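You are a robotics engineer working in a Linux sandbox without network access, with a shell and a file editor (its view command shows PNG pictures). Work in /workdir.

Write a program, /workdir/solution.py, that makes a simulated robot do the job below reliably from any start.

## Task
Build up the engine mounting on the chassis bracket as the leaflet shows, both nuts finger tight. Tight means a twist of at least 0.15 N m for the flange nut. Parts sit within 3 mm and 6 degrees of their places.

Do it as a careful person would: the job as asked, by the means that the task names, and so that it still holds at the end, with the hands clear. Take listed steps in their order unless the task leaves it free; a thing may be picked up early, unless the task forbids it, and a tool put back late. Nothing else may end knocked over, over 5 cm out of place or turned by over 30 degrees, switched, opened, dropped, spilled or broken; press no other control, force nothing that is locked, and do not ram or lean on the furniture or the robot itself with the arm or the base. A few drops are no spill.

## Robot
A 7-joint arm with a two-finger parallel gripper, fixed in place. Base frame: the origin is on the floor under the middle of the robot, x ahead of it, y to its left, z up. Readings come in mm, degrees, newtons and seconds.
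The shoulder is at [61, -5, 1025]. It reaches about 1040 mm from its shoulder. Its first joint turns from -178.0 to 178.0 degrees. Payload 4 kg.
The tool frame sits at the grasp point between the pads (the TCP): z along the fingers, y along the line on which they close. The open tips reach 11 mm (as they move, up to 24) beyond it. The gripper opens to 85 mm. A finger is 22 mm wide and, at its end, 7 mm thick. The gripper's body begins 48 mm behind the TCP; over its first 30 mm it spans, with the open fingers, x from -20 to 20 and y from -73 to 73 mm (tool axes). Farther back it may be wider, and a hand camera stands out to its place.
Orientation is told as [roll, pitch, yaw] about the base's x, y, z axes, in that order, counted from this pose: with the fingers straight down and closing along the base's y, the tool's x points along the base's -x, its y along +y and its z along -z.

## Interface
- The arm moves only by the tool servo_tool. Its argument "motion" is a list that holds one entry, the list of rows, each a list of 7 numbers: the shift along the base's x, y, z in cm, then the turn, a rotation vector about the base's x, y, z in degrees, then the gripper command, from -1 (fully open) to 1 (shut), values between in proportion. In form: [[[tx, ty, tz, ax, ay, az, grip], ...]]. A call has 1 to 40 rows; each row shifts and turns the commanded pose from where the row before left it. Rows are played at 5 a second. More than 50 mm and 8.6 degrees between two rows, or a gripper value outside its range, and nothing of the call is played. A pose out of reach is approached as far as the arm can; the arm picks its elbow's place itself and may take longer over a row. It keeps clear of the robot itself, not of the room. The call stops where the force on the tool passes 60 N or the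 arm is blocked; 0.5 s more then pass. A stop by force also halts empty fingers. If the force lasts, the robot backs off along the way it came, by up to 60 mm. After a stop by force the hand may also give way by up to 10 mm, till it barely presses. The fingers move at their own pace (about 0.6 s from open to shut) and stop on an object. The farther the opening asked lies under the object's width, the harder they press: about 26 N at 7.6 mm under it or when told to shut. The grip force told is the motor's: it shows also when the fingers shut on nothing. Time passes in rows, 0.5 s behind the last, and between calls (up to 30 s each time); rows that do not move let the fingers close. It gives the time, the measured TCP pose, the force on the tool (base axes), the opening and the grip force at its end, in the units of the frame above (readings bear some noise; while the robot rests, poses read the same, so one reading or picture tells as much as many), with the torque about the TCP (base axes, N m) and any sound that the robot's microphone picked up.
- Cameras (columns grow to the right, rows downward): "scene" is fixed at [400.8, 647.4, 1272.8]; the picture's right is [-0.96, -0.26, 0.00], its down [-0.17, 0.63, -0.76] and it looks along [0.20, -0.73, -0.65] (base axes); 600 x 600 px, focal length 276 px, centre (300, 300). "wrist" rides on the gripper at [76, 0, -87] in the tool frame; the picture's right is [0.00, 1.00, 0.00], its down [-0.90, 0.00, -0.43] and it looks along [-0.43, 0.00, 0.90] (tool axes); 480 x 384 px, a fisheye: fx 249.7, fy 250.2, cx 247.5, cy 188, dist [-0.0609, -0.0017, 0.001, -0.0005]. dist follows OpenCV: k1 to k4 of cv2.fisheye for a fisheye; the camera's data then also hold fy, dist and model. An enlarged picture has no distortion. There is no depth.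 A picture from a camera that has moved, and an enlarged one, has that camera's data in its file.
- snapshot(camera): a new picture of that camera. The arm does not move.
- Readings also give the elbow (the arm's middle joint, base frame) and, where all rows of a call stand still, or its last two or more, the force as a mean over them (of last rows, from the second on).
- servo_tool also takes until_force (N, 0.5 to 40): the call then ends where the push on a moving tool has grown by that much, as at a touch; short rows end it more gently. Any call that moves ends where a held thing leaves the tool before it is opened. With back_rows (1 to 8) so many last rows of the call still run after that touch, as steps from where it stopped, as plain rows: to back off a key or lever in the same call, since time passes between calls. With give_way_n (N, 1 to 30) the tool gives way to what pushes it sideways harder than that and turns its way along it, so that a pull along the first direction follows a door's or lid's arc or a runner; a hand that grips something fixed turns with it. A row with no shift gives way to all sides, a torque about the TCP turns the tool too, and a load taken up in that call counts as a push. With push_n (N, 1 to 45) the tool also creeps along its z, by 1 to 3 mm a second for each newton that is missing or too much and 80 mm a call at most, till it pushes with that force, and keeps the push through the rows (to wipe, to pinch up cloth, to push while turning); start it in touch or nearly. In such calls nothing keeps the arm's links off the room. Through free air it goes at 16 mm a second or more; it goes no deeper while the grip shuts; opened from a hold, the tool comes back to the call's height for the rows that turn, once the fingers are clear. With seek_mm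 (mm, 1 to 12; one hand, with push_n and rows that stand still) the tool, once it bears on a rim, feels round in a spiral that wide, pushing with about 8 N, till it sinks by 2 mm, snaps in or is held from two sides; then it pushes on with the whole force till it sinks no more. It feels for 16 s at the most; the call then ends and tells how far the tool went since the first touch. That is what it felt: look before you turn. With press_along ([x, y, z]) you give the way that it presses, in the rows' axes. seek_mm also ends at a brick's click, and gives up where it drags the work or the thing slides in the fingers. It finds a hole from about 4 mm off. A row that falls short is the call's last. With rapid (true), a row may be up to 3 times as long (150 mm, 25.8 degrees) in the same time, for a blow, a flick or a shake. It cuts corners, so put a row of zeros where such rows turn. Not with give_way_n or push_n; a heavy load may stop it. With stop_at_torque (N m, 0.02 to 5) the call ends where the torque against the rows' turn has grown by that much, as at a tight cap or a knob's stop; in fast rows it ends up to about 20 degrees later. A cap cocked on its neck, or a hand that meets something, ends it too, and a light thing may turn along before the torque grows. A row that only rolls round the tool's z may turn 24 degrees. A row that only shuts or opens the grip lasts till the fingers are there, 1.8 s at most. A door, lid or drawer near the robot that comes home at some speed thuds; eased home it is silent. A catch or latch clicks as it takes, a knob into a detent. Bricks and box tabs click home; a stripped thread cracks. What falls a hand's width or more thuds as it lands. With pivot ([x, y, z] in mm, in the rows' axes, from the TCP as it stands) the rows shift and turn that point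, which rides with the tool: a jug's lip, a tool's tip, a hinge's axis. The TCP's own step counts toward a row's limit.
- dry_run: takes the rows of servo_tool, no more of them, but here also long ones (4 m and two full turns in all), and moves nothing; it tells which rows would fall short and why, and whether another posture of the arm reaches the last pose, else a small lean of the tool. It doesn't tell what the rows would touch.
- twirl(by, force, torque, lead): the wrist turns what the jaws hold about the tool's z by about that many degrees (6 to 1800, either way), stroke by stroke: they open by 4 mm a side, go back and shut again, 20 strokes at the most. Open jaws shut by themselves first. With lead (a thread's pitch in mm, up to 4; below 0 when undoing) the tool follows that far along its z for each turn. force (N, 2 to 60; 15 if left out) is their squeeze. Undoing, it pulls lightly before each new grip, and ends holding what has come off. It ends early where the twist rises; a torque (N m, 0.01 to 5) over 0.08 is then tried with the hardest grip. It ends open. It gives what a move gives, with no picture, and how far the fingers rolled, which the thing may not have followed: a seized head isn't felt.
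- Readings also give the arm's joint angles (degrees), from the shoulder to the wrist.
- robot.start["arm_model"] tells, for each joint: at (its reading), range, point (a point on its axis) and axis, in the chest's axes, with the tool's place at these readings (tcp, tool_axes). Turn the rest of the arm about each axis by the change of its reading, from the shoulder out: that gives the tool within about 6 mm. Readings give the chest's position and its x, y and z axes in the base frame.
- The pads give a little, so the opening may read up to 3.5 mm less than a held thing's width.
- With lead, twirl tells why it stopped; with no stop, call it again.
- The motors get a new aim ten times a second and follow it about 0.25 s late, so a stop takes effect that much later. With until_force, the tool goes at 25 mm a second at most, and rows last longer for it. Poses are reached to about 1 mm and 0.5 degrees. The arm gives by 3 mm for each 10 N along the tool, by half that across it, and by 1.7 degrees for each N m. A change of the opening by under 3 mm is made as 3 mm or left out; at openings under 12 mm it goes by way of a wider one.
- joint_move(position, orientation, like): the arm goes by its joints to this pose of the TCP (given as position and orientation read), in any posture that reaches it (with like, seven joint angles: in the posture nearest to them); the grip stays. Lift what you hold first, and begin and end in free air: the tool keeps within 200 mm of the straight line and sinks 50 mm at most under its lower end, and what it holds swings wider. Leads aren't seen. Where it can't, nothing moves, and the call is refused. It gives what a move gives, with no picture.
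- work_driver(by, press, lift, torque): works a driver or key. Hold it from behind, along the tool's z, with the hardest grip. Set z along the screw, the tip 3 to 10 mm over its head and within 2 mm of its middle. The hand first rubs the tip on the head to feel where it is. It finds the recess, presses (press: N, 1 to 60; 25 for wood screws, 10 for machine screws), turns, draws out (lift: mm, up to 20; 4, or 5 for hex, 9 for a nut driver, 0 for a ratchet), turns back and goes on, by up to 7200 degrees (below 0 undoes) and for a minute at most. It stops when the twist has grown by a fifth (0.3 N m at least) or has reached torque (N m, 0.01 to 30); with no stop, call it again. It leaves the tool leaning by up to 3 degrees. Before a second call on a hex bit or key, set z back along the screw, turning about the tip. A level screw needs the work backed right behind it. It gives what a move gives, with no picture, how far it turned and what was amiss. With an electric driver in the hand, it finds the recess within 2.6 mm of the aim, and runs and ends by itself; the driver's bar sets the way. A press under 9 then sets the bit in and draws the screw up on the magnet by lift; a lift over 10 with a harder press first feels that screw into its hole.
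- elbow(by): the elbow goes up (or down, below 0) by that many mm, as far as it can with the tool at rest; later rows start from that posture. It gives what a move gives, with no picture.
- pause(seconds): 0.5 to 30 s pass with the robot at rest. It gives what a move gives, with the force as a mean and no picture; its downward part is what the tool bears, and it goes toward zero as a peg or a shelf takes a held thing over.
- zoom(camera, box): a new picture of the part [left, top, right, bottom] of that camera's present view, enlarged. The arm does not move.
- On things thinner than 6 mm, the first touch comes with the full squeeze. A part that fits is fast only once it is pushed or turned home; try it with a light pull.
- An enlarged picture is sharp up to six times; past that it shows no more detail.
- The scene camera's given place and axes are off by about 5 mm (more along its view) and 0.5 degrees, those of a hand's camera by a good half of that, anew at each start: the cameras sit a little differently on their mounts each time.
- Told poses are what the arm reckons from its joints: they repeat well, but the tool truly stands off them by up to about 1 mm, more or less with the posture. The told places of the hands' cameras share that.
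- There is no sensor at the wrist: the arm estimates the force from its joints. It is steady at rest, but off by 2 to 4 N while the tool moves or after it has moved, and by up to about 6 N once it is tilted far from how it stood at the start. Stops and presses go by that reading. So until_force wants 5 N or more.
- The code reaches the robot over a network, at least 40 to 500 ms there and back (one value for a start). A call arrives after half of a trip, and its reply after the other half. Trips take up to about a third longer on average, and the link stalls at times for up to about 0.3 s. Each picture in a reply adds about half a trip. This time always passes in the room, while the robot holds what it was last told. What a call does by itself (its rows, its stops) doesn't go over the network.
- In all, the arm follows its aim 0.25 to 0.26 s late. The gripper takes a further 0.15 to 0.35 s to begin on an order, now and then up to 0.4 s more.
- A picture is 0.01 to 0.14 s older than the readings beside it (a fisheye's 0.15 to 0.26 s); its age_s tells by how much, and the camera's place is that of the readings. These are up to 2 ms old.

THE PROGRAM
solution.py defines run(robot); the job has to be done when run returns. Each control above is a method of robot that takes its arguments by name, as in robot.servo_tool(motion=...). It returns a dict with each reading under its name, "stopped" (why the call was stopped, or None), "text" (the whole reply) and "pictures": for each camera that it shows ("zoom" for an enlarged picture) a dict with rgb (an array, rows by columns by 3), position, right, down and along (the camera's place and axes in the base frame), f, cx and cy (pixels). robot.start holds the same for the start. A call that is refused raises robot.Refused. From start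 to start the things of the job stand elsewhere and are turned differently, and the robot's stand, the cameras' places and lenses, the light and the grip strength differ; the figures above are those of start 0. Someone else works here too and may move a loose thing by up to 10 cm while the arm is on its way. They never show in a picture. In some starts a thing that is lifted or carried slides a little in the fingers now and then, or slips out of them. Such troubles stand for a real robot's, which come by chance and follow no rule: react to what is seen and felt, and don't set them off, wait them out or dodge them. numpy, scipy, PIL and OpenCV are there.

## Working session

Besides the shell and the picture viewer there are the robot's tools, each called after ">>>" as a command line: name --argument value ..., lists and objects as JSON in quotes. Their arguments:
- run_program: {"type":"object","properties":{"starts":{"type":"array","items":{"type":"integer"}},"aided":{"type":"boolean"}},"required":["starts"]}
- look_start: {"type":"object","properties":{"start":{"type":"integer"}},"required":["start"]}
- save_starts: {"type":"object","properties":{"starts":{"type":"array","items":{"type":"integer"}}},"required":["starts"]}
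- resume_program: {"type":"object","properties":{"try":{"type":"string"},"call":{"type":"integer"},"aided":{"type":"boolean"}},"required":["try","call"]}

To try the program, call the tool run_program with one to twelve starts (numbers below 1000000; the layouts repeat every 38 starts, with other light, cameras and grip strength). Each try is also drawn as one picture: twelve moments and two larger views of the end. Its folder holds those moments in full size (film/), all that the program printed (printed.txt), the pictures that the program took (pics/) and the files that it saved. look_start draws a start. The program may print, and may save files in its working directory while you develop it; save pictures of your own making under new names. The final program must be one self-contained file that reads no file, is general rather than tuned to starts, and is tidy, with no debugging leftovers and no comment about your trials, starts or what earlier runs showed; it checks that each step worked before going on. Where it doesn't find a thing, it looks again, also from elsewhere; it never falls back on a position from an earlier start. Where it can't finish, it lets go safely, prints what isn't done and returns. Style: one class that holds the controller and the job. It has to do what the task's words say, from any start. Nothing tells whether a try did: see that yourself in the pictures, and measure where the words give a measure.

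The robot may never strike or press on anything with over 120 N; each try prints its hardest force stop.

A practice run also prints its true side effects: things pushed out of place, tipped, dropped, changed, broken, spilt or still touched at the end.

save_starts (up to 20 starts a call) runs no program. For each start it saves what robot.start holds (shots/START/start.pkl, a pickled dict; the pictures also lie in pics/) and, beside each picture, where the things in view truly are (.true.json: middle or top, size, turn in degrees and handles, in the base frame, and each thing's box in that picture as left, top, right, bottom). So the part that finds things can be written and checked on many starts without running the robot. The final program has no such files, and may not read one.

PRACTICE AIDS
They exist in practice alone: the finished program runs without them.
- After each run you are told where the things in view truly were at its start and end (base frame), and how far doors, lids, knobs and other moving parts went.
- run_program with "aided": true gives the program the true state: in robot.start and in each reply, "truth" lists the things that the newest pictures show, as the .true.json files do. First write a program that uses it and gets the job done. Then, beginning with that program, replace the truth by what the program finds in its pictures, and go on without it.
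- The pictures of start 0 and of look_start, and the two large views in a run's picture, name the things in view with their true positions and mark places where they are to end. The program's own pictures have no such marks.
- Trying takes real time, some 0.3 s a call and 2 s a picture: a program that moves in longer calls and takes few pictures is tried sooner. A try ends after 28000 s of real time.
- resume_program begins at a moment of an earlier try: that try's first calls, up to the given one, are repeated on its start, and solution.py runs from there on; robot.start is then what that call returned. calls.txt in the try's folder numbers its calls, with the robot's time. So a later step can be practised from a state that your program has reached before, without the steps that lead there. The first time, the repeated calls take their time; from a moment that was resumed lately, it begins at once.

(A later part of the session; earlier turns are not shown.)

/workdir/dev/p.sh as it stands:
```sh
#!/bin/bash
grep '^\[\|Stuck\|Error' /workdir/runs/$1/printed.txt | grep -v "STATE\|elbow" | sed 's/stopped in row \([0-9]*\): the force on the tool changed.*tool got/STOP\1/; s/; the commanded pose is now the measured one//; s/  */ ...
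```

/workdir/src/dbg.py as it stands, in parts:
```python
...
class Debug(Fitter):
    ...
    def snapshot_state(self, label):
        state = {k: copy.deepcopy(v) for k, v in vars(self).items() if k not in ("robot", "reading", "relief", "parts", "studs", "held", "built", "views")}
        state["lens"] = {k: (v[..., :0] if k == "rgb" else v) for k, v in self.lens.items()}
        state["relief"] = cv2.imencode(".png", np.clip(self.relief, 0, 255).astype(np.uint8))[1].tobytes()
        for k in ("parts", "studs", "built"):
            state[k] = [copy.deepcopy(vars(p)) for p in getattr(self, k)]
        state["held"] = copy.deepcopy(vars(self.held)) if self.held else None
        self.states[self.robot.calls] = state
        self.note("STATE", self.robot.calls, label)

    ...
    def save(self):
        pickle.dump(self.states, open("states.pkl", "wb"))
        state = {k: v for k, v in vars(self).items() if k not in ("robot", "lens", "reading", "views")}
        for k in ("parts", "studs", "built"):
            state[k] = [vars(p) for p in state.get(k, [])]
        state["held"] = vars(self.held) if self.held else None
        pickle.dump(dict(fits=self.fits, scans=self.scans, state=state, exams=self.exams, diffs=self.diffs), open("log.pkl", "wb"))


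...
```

>>> resume_program --try "020_start10" --call 141

```text
start 10: the program crashed; ended at 1083 s after 602 calls; force stops 0; side effects: none; picture: runs/024_start10/film.png
truly, at the start (base frame, mm): 
truly, at the end (base frame, mm): 
                                                                                                                                                                                                                                                                                                                                                                                                                                                                                                                                                                                                                                                                                                                                                                                                                                                                                                                                                                                                                                                                                                                                                                                                                                                                                                                                                                                                                                                                                                                                                                                                                                                                                                  
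['DROPPED sleeve [ 19. -31. 150.]', 'sits sleeve 0', 'ok sleeve 0', 'DROPPED sleeve [-37. -11. 118.]', 'sits sleeve 1', 'ok sleeve 1', 'DROPPED rubber up [ 45. -58. 129.]', 'sits rubber up 0', 'ok rubber up 0', 'DROPPED rubber up [-77.  39. 129.]', 'sits rubber up 1', 'ok rubber up 1', 'DROPPED foot [-15. -17. 152.]', 'ok foot 0']
Traceback (most recent call last):
  File "solution.py", line 1370, in run
    f.save()
    ~~~~~~^^
  File "solution.py", line 1301, in save
    pickle.dump(self.states, open("states.pkl", "wb"))
    ~~~~~~~~~~~^^^^^^^^^^^^^^^^^^^^^^^^^^^^^^^^^^^^^^^
AttributeError: Can't get local object 'build.<locals>.put_on'
```

```bash
cd /workdir && sed -i 's/"held", "built", "views")}/"held", "built", "views", "put_on")}/; s/not in ("robot", "lens", "reading", "views")}/not in ("robot", "lens", "reading", "views", "put_on")}/' src/dbg.py; dev/p.sh 024_start10 170 | grep -v "detect\|jaws\|  *route\|fit.* stud" | head -120
```

```text
[227] plan sleeve [830.04 47.28 719.58] tilt 0.0 reach 769 twist -54 (26, 18, 16)
[236] fit0 sleeve 0.88 shift [0.08 0.13 0.04]  w 34.4
[245] fit1 sleeve 0.76 shift [-0.23 -0.19 -0.11]  w 18.1
[246] TRIAL sleeve 0 18 -12 100
[255] DROPPED sleeve [ 18.98 -30.52 150.42]
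[258] fit2 sleeve 0.17 shift [0.7 3.16 4.17]  w 70.8
[258] sits sleeve 0 31 False
[265] changes0 [613. 201. 782. 225.]
[282] exam0 sleeve [612.68 201.38 781.64] -> [611.19 202.64 777.05] tilt 8.24 score 0.89 cpu 7.84
[296] plan sleeve [608.06 203.08 755.28] tilt 8.24 reach 583 twist -32 (18, 18, 16)
[304] fit3 sleeve 0.86 shift [0.09 0.06 0.03]  w 34.4
[316] fit4 sleeve 0.83 shift [ 0.03 -0.24 0.01]  w 18.1
[317] placing 0.0 lean 26.12
[322] fit5 sleeve 0.89 shift [ 0.3 -0.16 -0.28] turn [ 0.08 -0.07 -0. ] w 18.1
[328] fit6 sleeve 0.89 shift [-0.2 0.16 0.17] turn [-0.02 -0.02 0. ] w 18.1
[334] fit7 sleeve 0.9 shift [ 0.17 -0.31 0.05] turn [0.04 0.05 0. ] w 18.1
[343] gap 0.62 [1.1, -1.5, -0.6] STOP26
[349] fit8 sleeve 0.84 shift [-0.21 -0.35 -0.34]  w 70.8
[349] sits sleeve 0 31 True
[363] plan sleeve [786.41 202.25 719.58] tilt 0.0 reach 752 twist 4 (15, 18, 16)
[370] fit10 sleeve 0.81 shift [-0.23 -0.11 -0.06]  w 33.6
[382] fit11 sleeve 0.85 shift [-0.06 0.65 -0.02]  w 17.6
[383] TRIAL sleeve 1 -40 -38 70
[391] DROPPED sleeve [-37.12 -10.92 118.32]
[394] fit12 sleeve 0.18 shift [ 1.74 2.89 -2.49]  w 70.3
[394] sits sleeve 1 31 False
[401] changes1 [549. 227. 788. 213.]
[419] exam1 sleeve [549.45 226.78 788.03] -> [548.89 226.41 769.76] tilt 0.25 score 0.87 cpu 8.8
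[432] plan sleeve [548.8 226.43 747.76] tilt 0.25 reach 538 twist 32 (0, 18, 16)
[441] fit13 sleeve 0.86 shift [-0.12 0.19 -0. ]  w 33.6
[453] fit14 sleeve 0.79 shift [-0.11 0.24 -0. ]  w 17.2
[454] placing 0.0 lean 0.16
[460] fit15 sleeve 0.87 shift [ 0.81 -0.17 0.12] turn [-0.31 0.26 0. ] w 17.2
[466] fit16 sleeve 0.86 shift [-0.35 -0.17 -0. ] turn [ 0.13 -0.09 -0. ] w 17.2
[469] fit17 sleeve 0.88 shift [ 0.18 -0.07 0.02] turn [ 0.12 0.02 -0. ] w 17.2
[475] gap 0.24 [-0.6, -2.3, 1.0] STOP25
[482] fit18 sleeve 0.83 shift [-0.15 0.44 0.43]  w 70.3
[482] sits sleeve 1 31 True
[495] plan rubber up [672.66 104.77 719.58] tilt 0.0 reach 619 twist -10 (0, 48, 16)
[504] fit20 rubber up 0.9 shift [ 0.09 -0.2 -0. ]  w 64.5
[511] fit21 rubber up 0.83 shift [0.1 0.28 0. ] turn [ 0. 0. -0.] w 45.6
[512] TRIAL rubber up 0 -10 -14 100
[518] DROPPED rubber up [ 44.78 -58.02 129.32]
[520] fit22 rubber up 0.28 shift [ 1.53 -0.57 -1.35]  w 69.9
[520] sits rubber up 0 31 False
[527] changes2 [635. 56. 736. 788.]
[545] exam2 rubber up [634.54 56.14 735.64] -> [636.36 53.33 729.97] tilt 179.87 score 0.86 cpu 11.78
[562] plan rubber up [636.39 53.33 740.97] tilt 179.87 reach 576 twist 59 (48, 48, 16)
[573] fit23 rubber up 0.85 shift [-0.19 -0.02 -0.21]  w 64.0
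[584] fit24 rubber up 0.67 shift [0.21 0.82 0.23]  w 45.1
[587] fit25 rubber up 0.84 shift [ 0.88 0.22 -1.16] turn [ 0.4 0.68 -0. ] w 44.7
[587] set_down [775.05 212.72 760.26] lean -42.0 tilt 90.82
[extra] servo_tool {'out of reach, approached as far as the arm can': 'row 5 (row 5: joint 4 at its end (1 is at the shoulder); short by 1.0 mm and 6.0 degrees)'}
[606] short [724.96 183.53 892.05] [765.8 206.6 891.5] None [30.7, 78.5, 42.2, 3.2, -8.2, 98.7, 92.9] [-0.8, -1.7, -2.0]
[extra] servo_tool {'out of reach, approached as far as the arm can': 'row 1 (row 1: joint 4 at its end (1 is at the shoulder); short by 1.0 mm and 5.0 degrees)'}
[607] short [724.96 183.53 892.05] [764.6 205.4 892.4] None [30.7, 78.0, 41.9, 4.0, -8.4, 98.4, 92.3] [-0.6, -1.2, -1.9]
[extra] servo_tool {'out of reach, approached as far as the arm can': 'row 1 (row 1: joint 4 at its end (1 is at the shoulder); short by 1.0 mm and 5.0 degrees)'}
[608] short [724.96 183.53 892.4 ] [763.1 204.6 891.6] None [30.2, 78.4, 42.6, 2.6, -9.6, 99.6, 91.4] [-0.4, -2.7, -0.6]
[extra] servo_tool {'out of reach, approached as far as the arm can': 'row 1 (row 1: joint 4 at its end (1 is at the shoulder); short by 5.0 mm and 5.0 degrees)'}
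[609] short [677.19 294.7 891.6 ] [761.3 205.3 891.9] None [30.3, 78.2, 42.9, 3.1, -10.3, 99.7, 90.9] [-0.4, -0.7, -0.6]
[extra] servo_tool {'out of reach, approached as far as the arm can': 'row 1 (row 1: joint 4 at its end (1 is at the shoulder); short by 4.0 mm and 4.0 degrees)'}
[611] short [677.19 294.7 891.9 ] [759.4 205.4 891.2] None [29.9, 78.4, 42.7, 2.1, -10.6, 100.5, 89.9] [-0.2, -2.1, -1.5]
[extra] servo_tool {'out of reach, approached as far as the arm can': 'row 1 (row 1: joint 4 at its end (1 is at the shoulder); short by 4.0 mm and 4.0 degrees)'}
[612] short [677.19 294.7 891.2 ] [756.8 205.6 890.9] None [29.8, 78.1, 42.3, 2.4, -10.9, 100.8, 88.6] [-0.2, -2.9, -1.4]
[extra] servo_tool {'out of reach, approached as far as the arm can': 'row 2 (row 2: joint 4 at its end (1 is at the shoulder); short by 4.0 mm and 6.0 degrees)'}
[614] short [629.31 156.31 890.9 ] [748.8 202.1 890.8] None [28.8, 77.7, 47.0, 2.1, -18.2, 102.7, 85.3] [0.1, -1.2, -2.8]
[extra] servo_tool {'out of reach, approached as far as the arm can': 'row 20 (row 20: joint 6 at its end (1 is at the shoulder); short by 2.0 mm and 5.0 degrees)'}
[627] short [742.86 63.86 889.78] [672.4 121.8 889.6] None [22.6, 76.2, 69.2, 8.6, -49.0, 117.8, -130.9] [-2.0, -1.9, -1.4]
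[632] exam3 rubber up [786.71 201.41 743.5 ] -> [787.04 199.78 742.46] tilt 89.91 score 0.75 cpu 12.42
[650] plan rubber up [779.14 207.43 742.44] tilt 89.91 reach 747 twist 29 (55, 22, 16)
[659] fit26 rubber up 0.64 shift [0.22 0.11 0.3 ] turn [-0.12 0. 0.09] w 38.4
[668] fit27 rubber up 0.58 shift [0.08 1.19 0.11] turn [ 0.18 -0. -0.13] w 19.9
[671] fit28 rubber up 0.58 shift [-0.15 0.08 0.57] turn [0.1 0.1 0. ] w 19.9
[671] fit29 rubber up 0.59 shift [-0.16 0.09 0.59] turn [0.08 0.16 0. ] w 19.9
[671] fit30 rubber up 0.58 shift [-0.15 0.08 0.58] turn [ 0.07 -0.01 0. ] w 19.9
[671] set_down [672.17 109.37 766.07] lean 0.0 tilt 90.0
[686] unflip [-2.6, 56.3, -30.2, 60.1, -153.7, -69.7, 90.1]
[715] exam4 rubber up [672.9 105.45 742.6 ] -> [675.66 103.21 742.94] tilt 90.22 score 0.67 cpu 12.12
[733] plan rubber up [685.62 107.88 742.99] tilt 90.22 reach 633 twist 15 (40, 48, 16)
[741] fit31 rubber up 0.7 shift [-0.09 -0.03 -0.08] turn [-0.05 0. 0.06] w 64.5
[753] fit32 rubber up 0.68 shift [0.19 0.43 0.16] turn [-0.14 0. 0.17] w 44.7
[756] fit33 rubber up 0.69 shift [-0.28 0.17 -0.06] turn [-0.09 0.03 -0. ] w 44.7
[756] fit34 rubber up 0.69 shift [-0.3 0.16 -0.03] turn [-0.1 0.04 -0. ] w 44.7
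[756] fit35 rubber up 0.69 shift [-0.31 0.18 -0.04] turn [-0.11 0. -0. ] w 44.7
[756] set_down [780.36 207.36 748.96] lean -42.0 tilt 8.46
[extra] servo_tool {'out of reach, approached as far as the arm can': 'row 5 (row 5: joint 4 at its end (1 is at the shoulder); short by 0.0 mm and 4.0 degrees)'}
[777] short [726.55 183.94 881.82] [770.7 201.9 880.6] None [28.7, 80.6, -20.7, 1.8, 53.9, 97.9, 91.4] [-1.5, -2.7, -1.1]
[extra] servo_tool {'out of reach, approached as far as the arm can': 'row 1 (row 1: joint 4 at its end (1 is at the shoulder); short by 1.0 mm and 5.0 degrees)'}
[778] short [726.55 183.94 881.82] [769. 201.9 879.8] None [28.7, 80.8, -20.8, 1.1, 53.7, 98.4, 90.8] [-0.3, -3.3, -1.9]
[extra] servo_tool {'out of reach, approached as far as the arm can': 'row 1 (row 1: joint 4 at its end (1 is at the shoulder); short by 2.0 mm and 4.0 degrees)'}
[779] short [726.55 183.94 881.82] [767.2 200. 881.2] None [28.3, 80.0, -19.7, 2.5, 52.0, 98.3, 89.4] [-1.3, -2.3, -2.8]
[extra] servo_tool {'out of reach, approached as far as the arm can': 'row 1 (row 1: joint 4 at its end (1 is at the shoulder); short by 5.0 mm and 4.0 degrees)'}
[780] short [678.79 295.12 881.2 ] [765.2 200.7 879.9] None [28.0, 79.7, -20.1, 3.2, 51.5, 98.3, 88.1] [-0.3, -1.7, -0.6]
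[extra] servo_tool {'out of reach, approached as far as the arm can': 'row 1 (row 1: joint 4 at its end (1 is at the shoulder); short by 5.0 mm and 4.0 degrees)'}
[781] short [678.79 295.12 879.9 ] [762.5 201.9 880.4] None [28.1, 79.9, -20.2, 2.4, 51.3, 99.0, 87.5] [-1.5, -2.7, -2.3]
[extra] servo_tool {'out of reach, approached as far as the arm can': 'row 1 (row 1: joint 4 at its end (1 is at the shoulder); short by 5.0 mm and 4.0 degrees)'}
[782] short [678.79 295.12 880.4 ] [760.3 202.1 879.6] None [28.0, 79.7, -20.4, 2.8, 51.0, 99.3, 86.3] [-0.3, -1.0, -0.9]
[extra] servo_tool {'out of reach, approached as far as the arm can': 'row 2 (row 2: joint 4 at its end (1 is at the shoulder); short by 4.0 mm and 5.0 degrees)'}
[784] short [630.9 156.73 879.6 ] [752.4 199. 879.8] None [26.8, 78.9, -21.9, 3.2, 49.2, 100.6, 83.0] [-1.2, -1.4, -2.1]
[793] exam5 rubber up [788.31 201.82 733.27] -> [787.1 202.23 730.94] tilt 0.18 score 0.91 cpu 14.66
[814] plan rubber up [787.13 202.22 719.94] tilt 0.18 reach 753 twist -132 (-15, 48, 16)
[extra] servo_tool {'out of reach, approached as far as the arm can': 'row 7 (row 7: joint 4 at its end (1 is at the shoulder); short by 3.0 mm and 3.0 degrees)'}
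[821] short [784.63 197.21 953.53] [744.1 172.5 952.2] None [15.1, 69.9, 35.3, 2.0, -34.1, 106.6, -36.4] [0.1, -2.5, -1.3]
[extra] servo_tool {'out of reach, approached as far as the arm can': 'row 1 (row 1: joint 4 at its end (1 is at the shoulder); short by 3.0 mm and 3.0 degrees)'}
[822] short [784.63 197.21 952.2 ] [743.7 173.2 951.8] None [15.1, 69.9, 36.6, 2.1, -35.6, 106.7, -39.2] [-1.8, -0.5, -0.9]
[extra] servo_tool {'out of reach, approached as far as the arm can': 'row 1 (row 1: joint 4 at its end (1 is at the shoulder); short by 3.0 mm and 3.0 degrees)'}
[823] short [784.63 197.21 951.8 ] [743. 173.1 951.3] None [15.2, 69.7, 37.5, 2.8, -36.9, 106.5, -42.1] [-1.6, -3.2, -2.7]
[837] exam6 rubber up [787.1 202.23 730.94] -> [787.25 202.41 731.09] tilt 0.16 score 0.93 cpu 14.25
[857] plan rubber up [787.28 202.41 720.09] tilt 0.16 reach 753 twist 47 (15, 48, 16)
[867] fit36 rubber up 0.9 shift [0.06 0.04 0.02]  w 64.5
[878] fit37 rubber up 0.8 shift [0.31 0.14 0.08]  w 46.0
[879] placing 0.0 lean 14.94
[886] fit38 rubber up 0.87 shift [-0.76 -0.34 1.23] turn [ 0.22 -0.66 0. ] w 46.0
[889] fit39 rubber up 0.87 shift [0.07 0.23 0.46] turn [ 0.16 -0.06 -0. ] w 46.0
[895] gap -1.57 [-1.8, -3.6, 5.1] None
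[902] fit40 rubber up 0.88 shift [0.14 0.57 0.2 ]  w 69.9
[902] sits rubber up 0 31 True
[916] plan rubber up [633.81 363.94 719.58] tilt 0.0 reach 679 twist -3 (0, 48, 16)
[923] fit42 rubber up 0.89 shift [ 0.25 -0.02 -0. ]  w 64.0
[934] fit43 rubber up 0.77 shift [-0.25 0.43 0. ] turn [ 0. -0. 0.] w 45.1
```

```bash
cd /workdir; ls; ls dev exp src; wc -l src/core.py src/dbg.py; cat dev/mk.sh; sed -n 1,420p src/core.py
```

```text
dev
exp
pics
runs
shots
solution.py
src
start0
dev:
V0.pkl
an.py
ba.py
ba0.npy
ba2.py
ba3.py
base.py
cal.pkl
cal.py
core_020.py
core_v1.py
cross.py
det.py
det2.py
det3.py
det4.py
diffs.py
ed.py
exams.py
fits.py
foot3.py
geo.py
h.py
mk.sh
p.sh
prof.py
refine.py
refit.py
rel.py
rel2.py
res.py
scans.py
show.py
sol_019.py
squ.py

exp:
b1.py
build_lib.py
drop1.py
drop_lib.py
flip.py
nut1.py
nut2.py

src:
core.py
dbg.py
 1142 src/core.py
  176 src/dbg.py
 1318 total
#!/bin/bash
cat /workdir/src/core.py /workdir/src/dbg.py $@ > /workdir/solution.py
python -c "import ast;ast.parse(open('/workdir/solution.py').read())"
from contextlib import suppress
from dataclasses import dataclass
from functools import lru_cache
from itertools import combinations, product

import cv2
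import numpy as np
from scipy.optimize import least_squares
from scipy.spatial.transform import Rotation

UP = np.array([0.0, 0.0, 1.0])
EYE = np.eye(3)
TILES = [(-0.53, 0.53, -0.92, 0.14), (-1.51, -0.45, -0.92, 0.14), (0.45, 1.51, -0.92, 0.14)]

CUP = [(7.3, 0), (26, 0), (28, 8), (26, 8), (24.7, 3), (7.3, 3), (6.5, 2.2), (6.5, 0.8)]
RUBBER = [(10.5, 0), (22, 0), (24, 3.3), (24, 15), (22, 18), (14.6, 18), (14.6, 20.3), (13.5, 21.7), (10.5, 21.7),
          (9.5, 20.6), (9.5, 1.2)]
PROFILES = {
    "cup up": CUP,
    "cup down": [(r, 8 - z) for r, z in CUP[::-1]],
    "rubber up": RUBBER,
    "rubber down": [(r, 21.7 - z) for r, z in RUBBER[::-1]],
    "sleeve": [(7.1, 0), (8.3, 0), (9, 0.7), (9, 43.3), (8.3, 44), (7.1, 44), (6.4, 43.3), (6.4, 0.7)],
    "nut": [(6.3, 0), (12.5, 0), (12.5, 1.3), (11, 3), (9.6, 3), (9.6, 13), (9.05, 14), (6.3, 14), (5.4, 12.8), (5.4, 1.2)],
    "stud": [(0, 0), (6, 0), (6, 58.1), (4.4, 60.3), (0, 60.3)],
}
FOOT_HOLE, FOOT_END, FOOT_PLATE, LUG = 15.6, 25.0, 8.0, np.array([19.0, 6.0, 52.0])
SPAN, FLANGE, DECK, SLEEVE_TOP, STUD_END, STUD_TOP, PITCH = 116.0, 6.0, 28.0, 75.0, 86.8, 88.3, 1.75


@dataclass
class Kind:
    radius: float
    height: float
    width: float
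    tips: float
    seat: float
    rings: tuple
    least: float
    favour: float = 0.0


KINDS = {
    "cup up": Kind(28, 8, 56, 2.2, 28, ((27, 8), (7, 3)), 0.72, 0.06),
    "sleeve": Kind(9, 44, 18, 24, 31, ((9, 44), (6.5, 44)), 0.5),
    "rubber up": Kind(24, 22, 48, 8, 31, ((14, 21), (10, 21)), 0.65, 0.15),
    "foot": Kind(25, 52, 12, 28, 49, ((15.6, 8),), 0.55),
    "rubber down": Kind(24, 22, 48, 9, 53, ((23, 21), (10, 21)), 0.65),
    "cup down": Kind(28, 8, 55, 1.8, 70, ((26, 8), (7, 8)), 0.75),
    "nut": Kind(12.5, 14, 21, 7, 78, ((6, 14), (9.3, 14)), 0.5),
}


@dataclass(eq=False)
class Part:
    kind: str
    place: np.ndarray
    axes: np.ndarray
    score: float = 0.0

    @property
    def centre(self):
        return self.place + KINDS[self.kind].height / 2 * self.axes[:, 2]

    @property
    def tilt(self):
        return float(np.degrees(np.arccos(np.clip(self.axes[2, 2], -1, 1))))

    def upended(self):
        return Part(self.kind, 2 * self.centre - self.place, self.axes @ np.diag([1.0, -1.0, -1.0]), self.score)


class Stuck(Exception):
    """The job cannot go on."""


class Dropped(Exception):
    """The held part has left the fingers."""


def spin(axis, degrees):
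    return Rotation.from_rotvec(np.asarray(axis, float) * degrees, degrees=True).as_matrix()


def wrap(degrees):
    return (degrees + 180.0) % 360.0 - 180.0


def flat(degrees):
    return np.array([np.cos(np.radians(degrees)), np.sin(np.radians(degrees)), 0.0])


def bearing(v):
    return float(np.degrees(np.arctan2(v[1], v[0])))


def apart(a, b):
    return float(np.hypot(a[0] - b[0], a[1] - b[1]))


def fingertip(width):
    return np.sqrt(57.15 ** 2 - (width / 2 - 5.34) ** 2) - 32.42


class Fitter:
    def __init__(self, robot):
        self.robot = robot
        self.reading = robot.start
        self.aim, self.aim_axes = self.position, self.axes
        self.opening = 85.0
        self.lens = robot.start["pictures"]["wrist"]
        model = robot.start["arm_model"]
        shoulder, elbow, wrist = (np.array(model["point"][i], float) for i in (1, 3, 5))
        self.shoulder = shoulder + robot.start["chest position"]
        self.arm_length = np.linalg.norm(elbow - shoulder) + np.linalg.norm(wrist - elbow)
        self.hand_length = np.linalg.norm(model["tcp"] - wrist)
        self.mount = self.axes.T @ (self.lens["position"] - self.position)
        self.mount_axes = np.array([self.lens[k] for k in ("right", "down", "along")]) @ self.axes
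        self.mount_error = np.zeros(6)
        self.level, self.middle = 0.0, self.position
        self.relief = np.zeros((901, 901), np.float32)
        self.parts, self.studs, self.built = [], [], []
        self.views, self.spots, self.hints, self.misses, self.tried = [], [], [], [], []
        self.held = self.origin = None
        self.gauge = 0.0

    # ---- arm

    @property
    def position(self):
        return np.array(self.reading["position"], float)

    @property
    def axes(self):
        turn = Rotation.from_euler("xyz", self.reading["orientation"], degrees=True)
        return turn.as_matrix() @ np.diag([-1.0, 1.0, -1.0])

    @property
    def width(self):
        return self.reading["gripper_width"]

    @property
    def flipped(self):
        return abs(self.reading["joint angles"][4]) > 90

    @staticmethod
    def hand_axes(heading, lean=0.0):
        return spin(UP, heading) @ spin([0, 1, 0], -lean) @ np.diag([1.0, -1.0, -1.0])

    @staticmethod
    def heading(axes):
        return bearing(axes[:, 1]) + 90.0

    def azimuth(self, point):
        return bearing(point[:2] - self.shoulder[:2])

    def reachable(self, point, axes):
        span = np.linalg.norm(point - self.hand_length * axes[..., 2] - self.shoulder, axis=-1)
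        return (span > 290.0) & (span < self.arm_length - 25.0)

    def path(self, point, axes, pace, unwind=False):
        swing = 0.0
        if unwind:
            joint, flip = self.reading["joint angles"][6], 180 * self.flipped
            twist = joint + wrap(self.heading(self.aim_axes) - self.azimuth(self.aim) + flip - joint)
            swing = (wrap(self.heading(axes) - self.azimuth(point) + flip) - twist
                     + wrap(self.azimuth(point) - self.azimuth(self.aim)))
        rest = Rotation.from_matrix(spin(UP, -swing) @ axes @ self.aim_axes.T).as_rotvec(degrees=True)
        steps = max(np.linalg.norm(point - self.aim) / pace, (abs(swing) + np.linalg.norm(rest)) / 7.5)
        shares = np.linspace(0, 1, int(np.ceil(steps + 1e-6)) + 1)[1:]
        return [(self.aim + s * (point - self.aim), spin(UP, s * swing) @ spin(rest, s) @ self.aim_axes)
                for s in shares]

    def play(self, poses, rest, **options):
        poses, arrived = poses + poses[-1:] * rest, True
        while poses and arrived:
            rows = []
            for there, turned in poses[:40]:
                turn = Rotation.from_matrix(turned @ self.aim_axes.T).as_rotvec(degrees=True)
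                rows.append([float(v) for v in (*(there - self.aim) / 10, *turn, 1 - self.opening / 42.5)])
                self.aim, self.aim_axes = there, turned
            poses, self.reading = poses[40:], self.robot.servo_tool(motion=[rows], **options)
            if self.reading["stopped"] or np.linalg.norm(self.position - self.aim) > 8:
                self.aim, self.aim_axes, arrived = self.position, self.axes, False
        if self.held and not self.holding:
            raise Dropped
        return arrived

    def move(self, point, axes=None, pace=30.0, rest=3, **options):
        return self.play(self.path(point, self.aim_axes if axes is None else axes, pace), rest, **options)

    def settle(self, point, axes=None):
        self.move(point, axes, pace=12)
        for _ in range(3):
            miss = point - self.position
            if not 0.35 < np.linalg.norm(miss[:2]) < 3:
                break
            self.move(self.aim + 0.8 * miss)

    def raise_elbow(self):
        across = flat(self.azimuth(self.position - self.hand_length * self.axes[:, 2]) + 90)
        if abs((self.reading["elbow"] - self.shoulder) @ across) > 90:
            self.reading = self.robot.elbow(by=250)

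    def unflip_wrist(self):
        if not self.flipped:
            return
        heading = self.azimuth(self.middle)
        point = np.r_[(self.shoulder + 490 * flat(heading))[:2], self.level + 270]
        self.travel(point, self.hand_axes(heading, 35) @ spin(UP, 90))
        with suppress(self.robot.Refused):
            self.reading = self.robot.joint_move(position=self.reading["position"], like=[heading, 15, 0, 115, 0, 15, -90],
                                                 orientation=self.reading["orientation"])
        self.aim, self.aim_axes = self.position, self.axes
        self.move(point, self.hand_axes(heading) @ spin(UP, 90))

    def jaws(self, opening):
        self.opening = float(np.clip(opening, 0, 85))
        self.move(self.aim, rest=3)

    def route(self, point, axes, pace):
        poses = [(self.aim, self.aim_axes)] + self.path(np.r_[point[:2], self.aim[2]], axes, pace, unwind=True)
        line, turns = (np.array(entries) for entries in zip(*poses))
        body, bows = self.hand_points(self.width), np.zeros(1)
        if self.held:
            body, bows = np.r_[body, self.outline(self.held)], np.linspace(-0.4, 0.4, 9)
        aside = np.sin(np.linspace(0, np.pi, len(line)))[:, None] * np.cross(UP, line[-1] - line[0])
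        routes = line + bows[:, None, None] * aside
        routes[..., 2] += self.headroom(routes[:, :, None] + body @ turns.transpose(0, 2, 1))
        costs = 1 + (routes[..., 2] - self.level) / 100 + 20 * ~self.reachable(routes, turns)
        if self.held:
            costs += 5 * (self.relief_at(routes + turns @ self.held.centre, KINDS[self.held.kind].radius + 8) > 5.5)
        strides = np.linalg.norm(np.diff(routes[..., :2], axis=1), axis=2)
        return routes[np.argmin((strides * costs[:, 1:]).sum(1))], turns

    def travel(self, point, axes):
        pace, climb = (14, 25) if self.held else (40, 0)
        for _ in range(3):
            route, turns = self.route(point, axes, pace)
            route[[0, -1], 2] = np.maximum(route[[0, -1], 2], (self.aim[2], point[2]))
            steps = np.arange(len(route))
            route[:, 2] = (route[:, 2] - climb * abs(steps - steps[:, None])).max(1)
            if route[0, 2] > self.aim[2] + 3:
                self.move(route[0], pace=pace, rest=1)
            if self.aim[2] < route[0, 2] - 10:
                continue
            across = list(zip(route, turns))[1:]
            if route[-1, 2] < point[2] + 1:
                if self.play(across, 3):
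                    return True
            elif self.play(across, 1) and self.move(point, pace=min(pace, 25)):
                return True
        return False

    # ---- camera

    def zoom(self, window):
        x0, x1, y0, y1 = window
        run = np.linspace(0, 1, 9)
        xs, ys = x0 + (x1 - x0) * run, y0 + (y1 - y0) * run
        lens = self.lens
        matrix = np.array([[lens["f"], 0, lens["cx"]], [0, lens.get("fy", lens["f"]), lens["cy"]], [0, 0, 1]])

        def pixels(x, y):
            points = np.stack(np.broadcast_arrays(x, y), -1)[None].astype(float)
            return cv2.fisheye.distortPoints(points, matrix, np.array(lens["dist"], float))[0]

        height, width = lens["rgb"].shape[:2]
        box = [pixels(x0, ys)[:, 0].max(), pixels(xs, y0)[:, 1].max(),
               pixels(x1, ys)[:, 0].min(), pixels(xs, y1)[:, 1].min()]
        box = np.clip(np.round(box), 0, [width, height] * 2).astype(int).tolist()
        shot = self.robot.zoom(camera="wrist", box=box)["pictures"]["zoom"]
        told = Rotation.from_matrix(np.array([shot[k] for k in ("right", "down", "along")]).T).as_matrix()
        picture = dict(rgb=shot["rgb"], told=(np.array(shot["position"], float), told),
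                       K=np.array([[shot["f"], 0, shot["cx"] - 0.5], [0, shot["f"], shot["cy"] - 0.5], [0, 0, 1]]),
                       hand=(self.position, self.axes, self.width))
        return self.place_camera(picture)

    def place_camera(self, picture):
        place, axes = picture["told"]
        picture["eye"] = place + axes @ self.mount_error[:3]
        picture["axes"] = axes @ spin(self.mount_error[3:], 1.0)
        return picture

    def close_up(self, point, radius):
        x, y, depth = self.mount_axes @ ((point - self.position) @ self.axes - self.mount)
        half = max(radius / depth * np.hypot(1, np.hypot(x, y) / depth), 0.17)
        x, y = np.clip(x / depth, half - 1.3, 1.3 - half), np.clip(y / depth, half - 0.92, 0.95 - half)
        return self.zoom((x - half, x + half, y - half, y + half))

    def sweep(self, eye, heading, lean):
        axes = self.hand_axes(heading, lean)
        self.travel(eye - axes @ self.mount, axes)
        return [self.zoom(window) for window in TILES]

    def stereo(self, spot, height, slant=0.0):
        for slant in np.arange(slant, 41, 4.0):
            heading = self.azimuth(spot)
            eye = spot + height * (UP - np.tan(np.radians(slant)) * flat(heading))
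            axes = self.hand_axes(heading, slant + 8)
            if self.reachable(eye - axes @ self.mount, axes) or apart(eye, self.shoulder) < 500:
                break
        return [self.sweep(eye + side * 22 * flat(heading + 90), heading, slant + 8) for side in (1, -1)]

    # ---- edges

    @staticmethod
    def grid(middle, half, scale, angle=0.0):
        half = np.broadcast_to(half, 2)
        steps = spin(UP, angle)[:2, :2]
        return np.c_[steps / scale, middle[:2] - steps @ half], scale, tuple(int(2 * h * scale) + 1 for h in half)

    @staticmethod
    def rectify(picture, image, level, grid):
        plane = np.r_[grid[0], [[0, 0, level]]]
        plane[:, 2] -= picture["eye"]
        warp, size = picture["K"] @ picture["axes"].T @ plane, grid[2]
        inside = np.zeros(image.shape[:2], np.uint8)
        inside[3:-3, 3:-3] = 1
        seen = cv2.warpPerspective(inside, warp, size, flags=cv2.WARP_INVERSE_MAP | cv2.INTER_NEAREST)
        seen &= warp[2, 0] * np.arange(size[0]) + warp[2, 1] * np.arange(size[1])[:, None] + warp[2, 2] > 0
        return cv2.warpPerspective(image, warp, size, flags=cv2.WARP_INVERSE_MAP | cv2.INTER_LINEAR,
                                   borderMode=cv2.BORDER_REPLICATE), seen

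    @staticmethod
    def shades(picture):
        return cv2.GaussianBlur(np.log(picture["rgb"].astype(np.float32) + 15), (0, 0), 0.7)

    @staticmethod
    def edges(image, floor, power=1.0):
        gx, gy = (cv2.Scharr(image, cv2.CV_32F, i, 1 - i, scale=1 / 32) for i in (1, 0))
        xx, yy, xy = (cv2.transform(product, np.full((1, 3), 1 / 3)) for product in (gx * gx, gy * gy, gx * gy))
        return np.dstack([xx - yy, 2 * xy]) / ((xx + yy + floor ** 2) ** power)[..., None]

    def edge_field(self, pictures, level, grid):
        total = np.zeros(grid[2][::-1] + (2,), np.float32)
        count = np.zeros(grid[2][::-1], np.float32)
        for picture in pictures:
            image, seen = self.rectify(picture, self.shades(picture), level, grid)
            x, y, w, h = cv2.boundingRect(seen)
            if min(w, h) >= 3:
                part = np.s_[y:y + h, x:x + w]
                total[part] += self.edges(image[part], 0.04) * seen[part][..., None]
                count[part] += seen[part]
        return total / np.maximum(count, 2)[..., None]

    @staticmethod
    def correlate(field, weights, normals):
        weights = weights / weights.sum()
        return sum(cv2.filter2D(field[..., i], -1, (weights * part(2 * normals)).astype(np.float32),
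                                borderType=cv2.BORDER_CONSTANT) for i, part in enumerate((np.cos, np.sin)))

    def ring_score(self, field, radius):
        n = int(radius) + 2
        y, x = np.mgrid[-n:n + 1, -n:n + 1]
        return self.correlate(field, np.maximum(0, 1 - abs(np.hypot(x, y) - radius)), np.arctan2(y, x))

    def box_score(self, field, half, angle, scale, end_weight):
        n = int(np.hypot(*half) * scale) + 2
        y, x = np.mgrid[-n:n + 1, -n:n + 1]
        c, s, _ = flat(angle)
        along, across = abs(c * x + s * y) - half[0] * scale, abs(c * y - s * x) - half[1] * scale
        ends = along > across
        weights = np.maximum(0, 1 - abs(np.maximum(along, across))) * np.where(ends, end_weight, 1)
        return self.correlate(field, weights, np.radians(angle + np.where(ends, 0, 90)))

    @staticmethod
    def peaks(score, grid, least, gap, most):
        score, found = score.copy(), []
        while len(found) < most:
            _, best, _, cell = cv2.minMaxLoc(score)
            if best < least:
                break
            found.append((best, grid[0] @ np.r_[cell, 1]))
            cv2.circle(score, cell, int(gap * grid[1]), -1.0, -1)
        return found

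    # ---- calibration

    @staticmethod
    def matched_rays(pictures):
        owners, rays, looks = [], [], []
        for number, picture in enumerate(pictures):
            grey = cv2.cvtColor(picture["rgb"], cv2.COLOR_RGB2GRAY)
            keys, found = cv2.SIFT_create(900, contrastThreshold=0.01).detectAndCompute(grey, None)
            if keys:
                pixels = np.array([(key.pt[0] - 0.25, key.pt[1] - 0.25, 1.0) for key in keys])
                owners += [number] * len(keys)
                rays.append(pixels @ np.linalg.inv(picture["K"]).T)
                looks.append(found)
        owners, rays, looks = np.array(owners), np.concatenate(rays), np.concatenate(looks)
        groups = cv2.FlannBasedMatcher().knnMatch(looks, looks, 6)
        pairs = np.array([(m.queryIdx, m.trainIdx) for group in groups for m in group[:-1]
                          if m.distance < 0.85 * group[-1].distance]).T
        eyes, axes = (np.array([p["told"][i] for p in pictures])[owners[pairs]] for i in (0, 1))
        moved = np.linalg.norm(eyes[0] - eyes[1], axis=1) > 20
        return eyes[:, moved], axes[:, moved], rays[pairs][:, moved]

    @staticmethod
    def parallax(matches, error, level):
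        eyes, axes, rays = matches
        eyes = eyes + axes @ error[:3]
        rays = np.einsum("...ij,...j->...i", axes, rays @ spin(error[3:], 1.0).T)
        spots = eyes[..., :2] + rays[..., :2] * (level - eyes[..., 2:]) / rays[..., 2:]
        return spots[0] - spots[1]

    def rough_level(self, pictures):
        matches = self.matched_rays(pictures)
        levels = pictures[0]["eye"][2] - np.arange(200, 700, 2.0)
        votes = [np.sum(np.linalg.norm(self.parallax(matches, self.mount_error, level), axis=1) < 0.8)
                 for level in levels]
        return levels[np.argmax(votes)] if max(votes) > 60 else None

    def calibrate(self, pictures):
        matches, guess = self.matched_rays(pictures), np.r_[self.mount_error, self.level]
        for limit, scale in ((15.0, 2.0), (4.0, 0.5), (1.5, 0.4)):
            close = np.linalg.norm(self.parallax(matches, guess[:6], guess[6]), axis=1) < limit
            chosen = [entry[:, close] for entry in matches]
            guess = least_squares(lambda x: self.parallax(chosen, x[:6], x[6]).ravel(), guess,
                                  loss="cauchy", f_scale=scale).x
```

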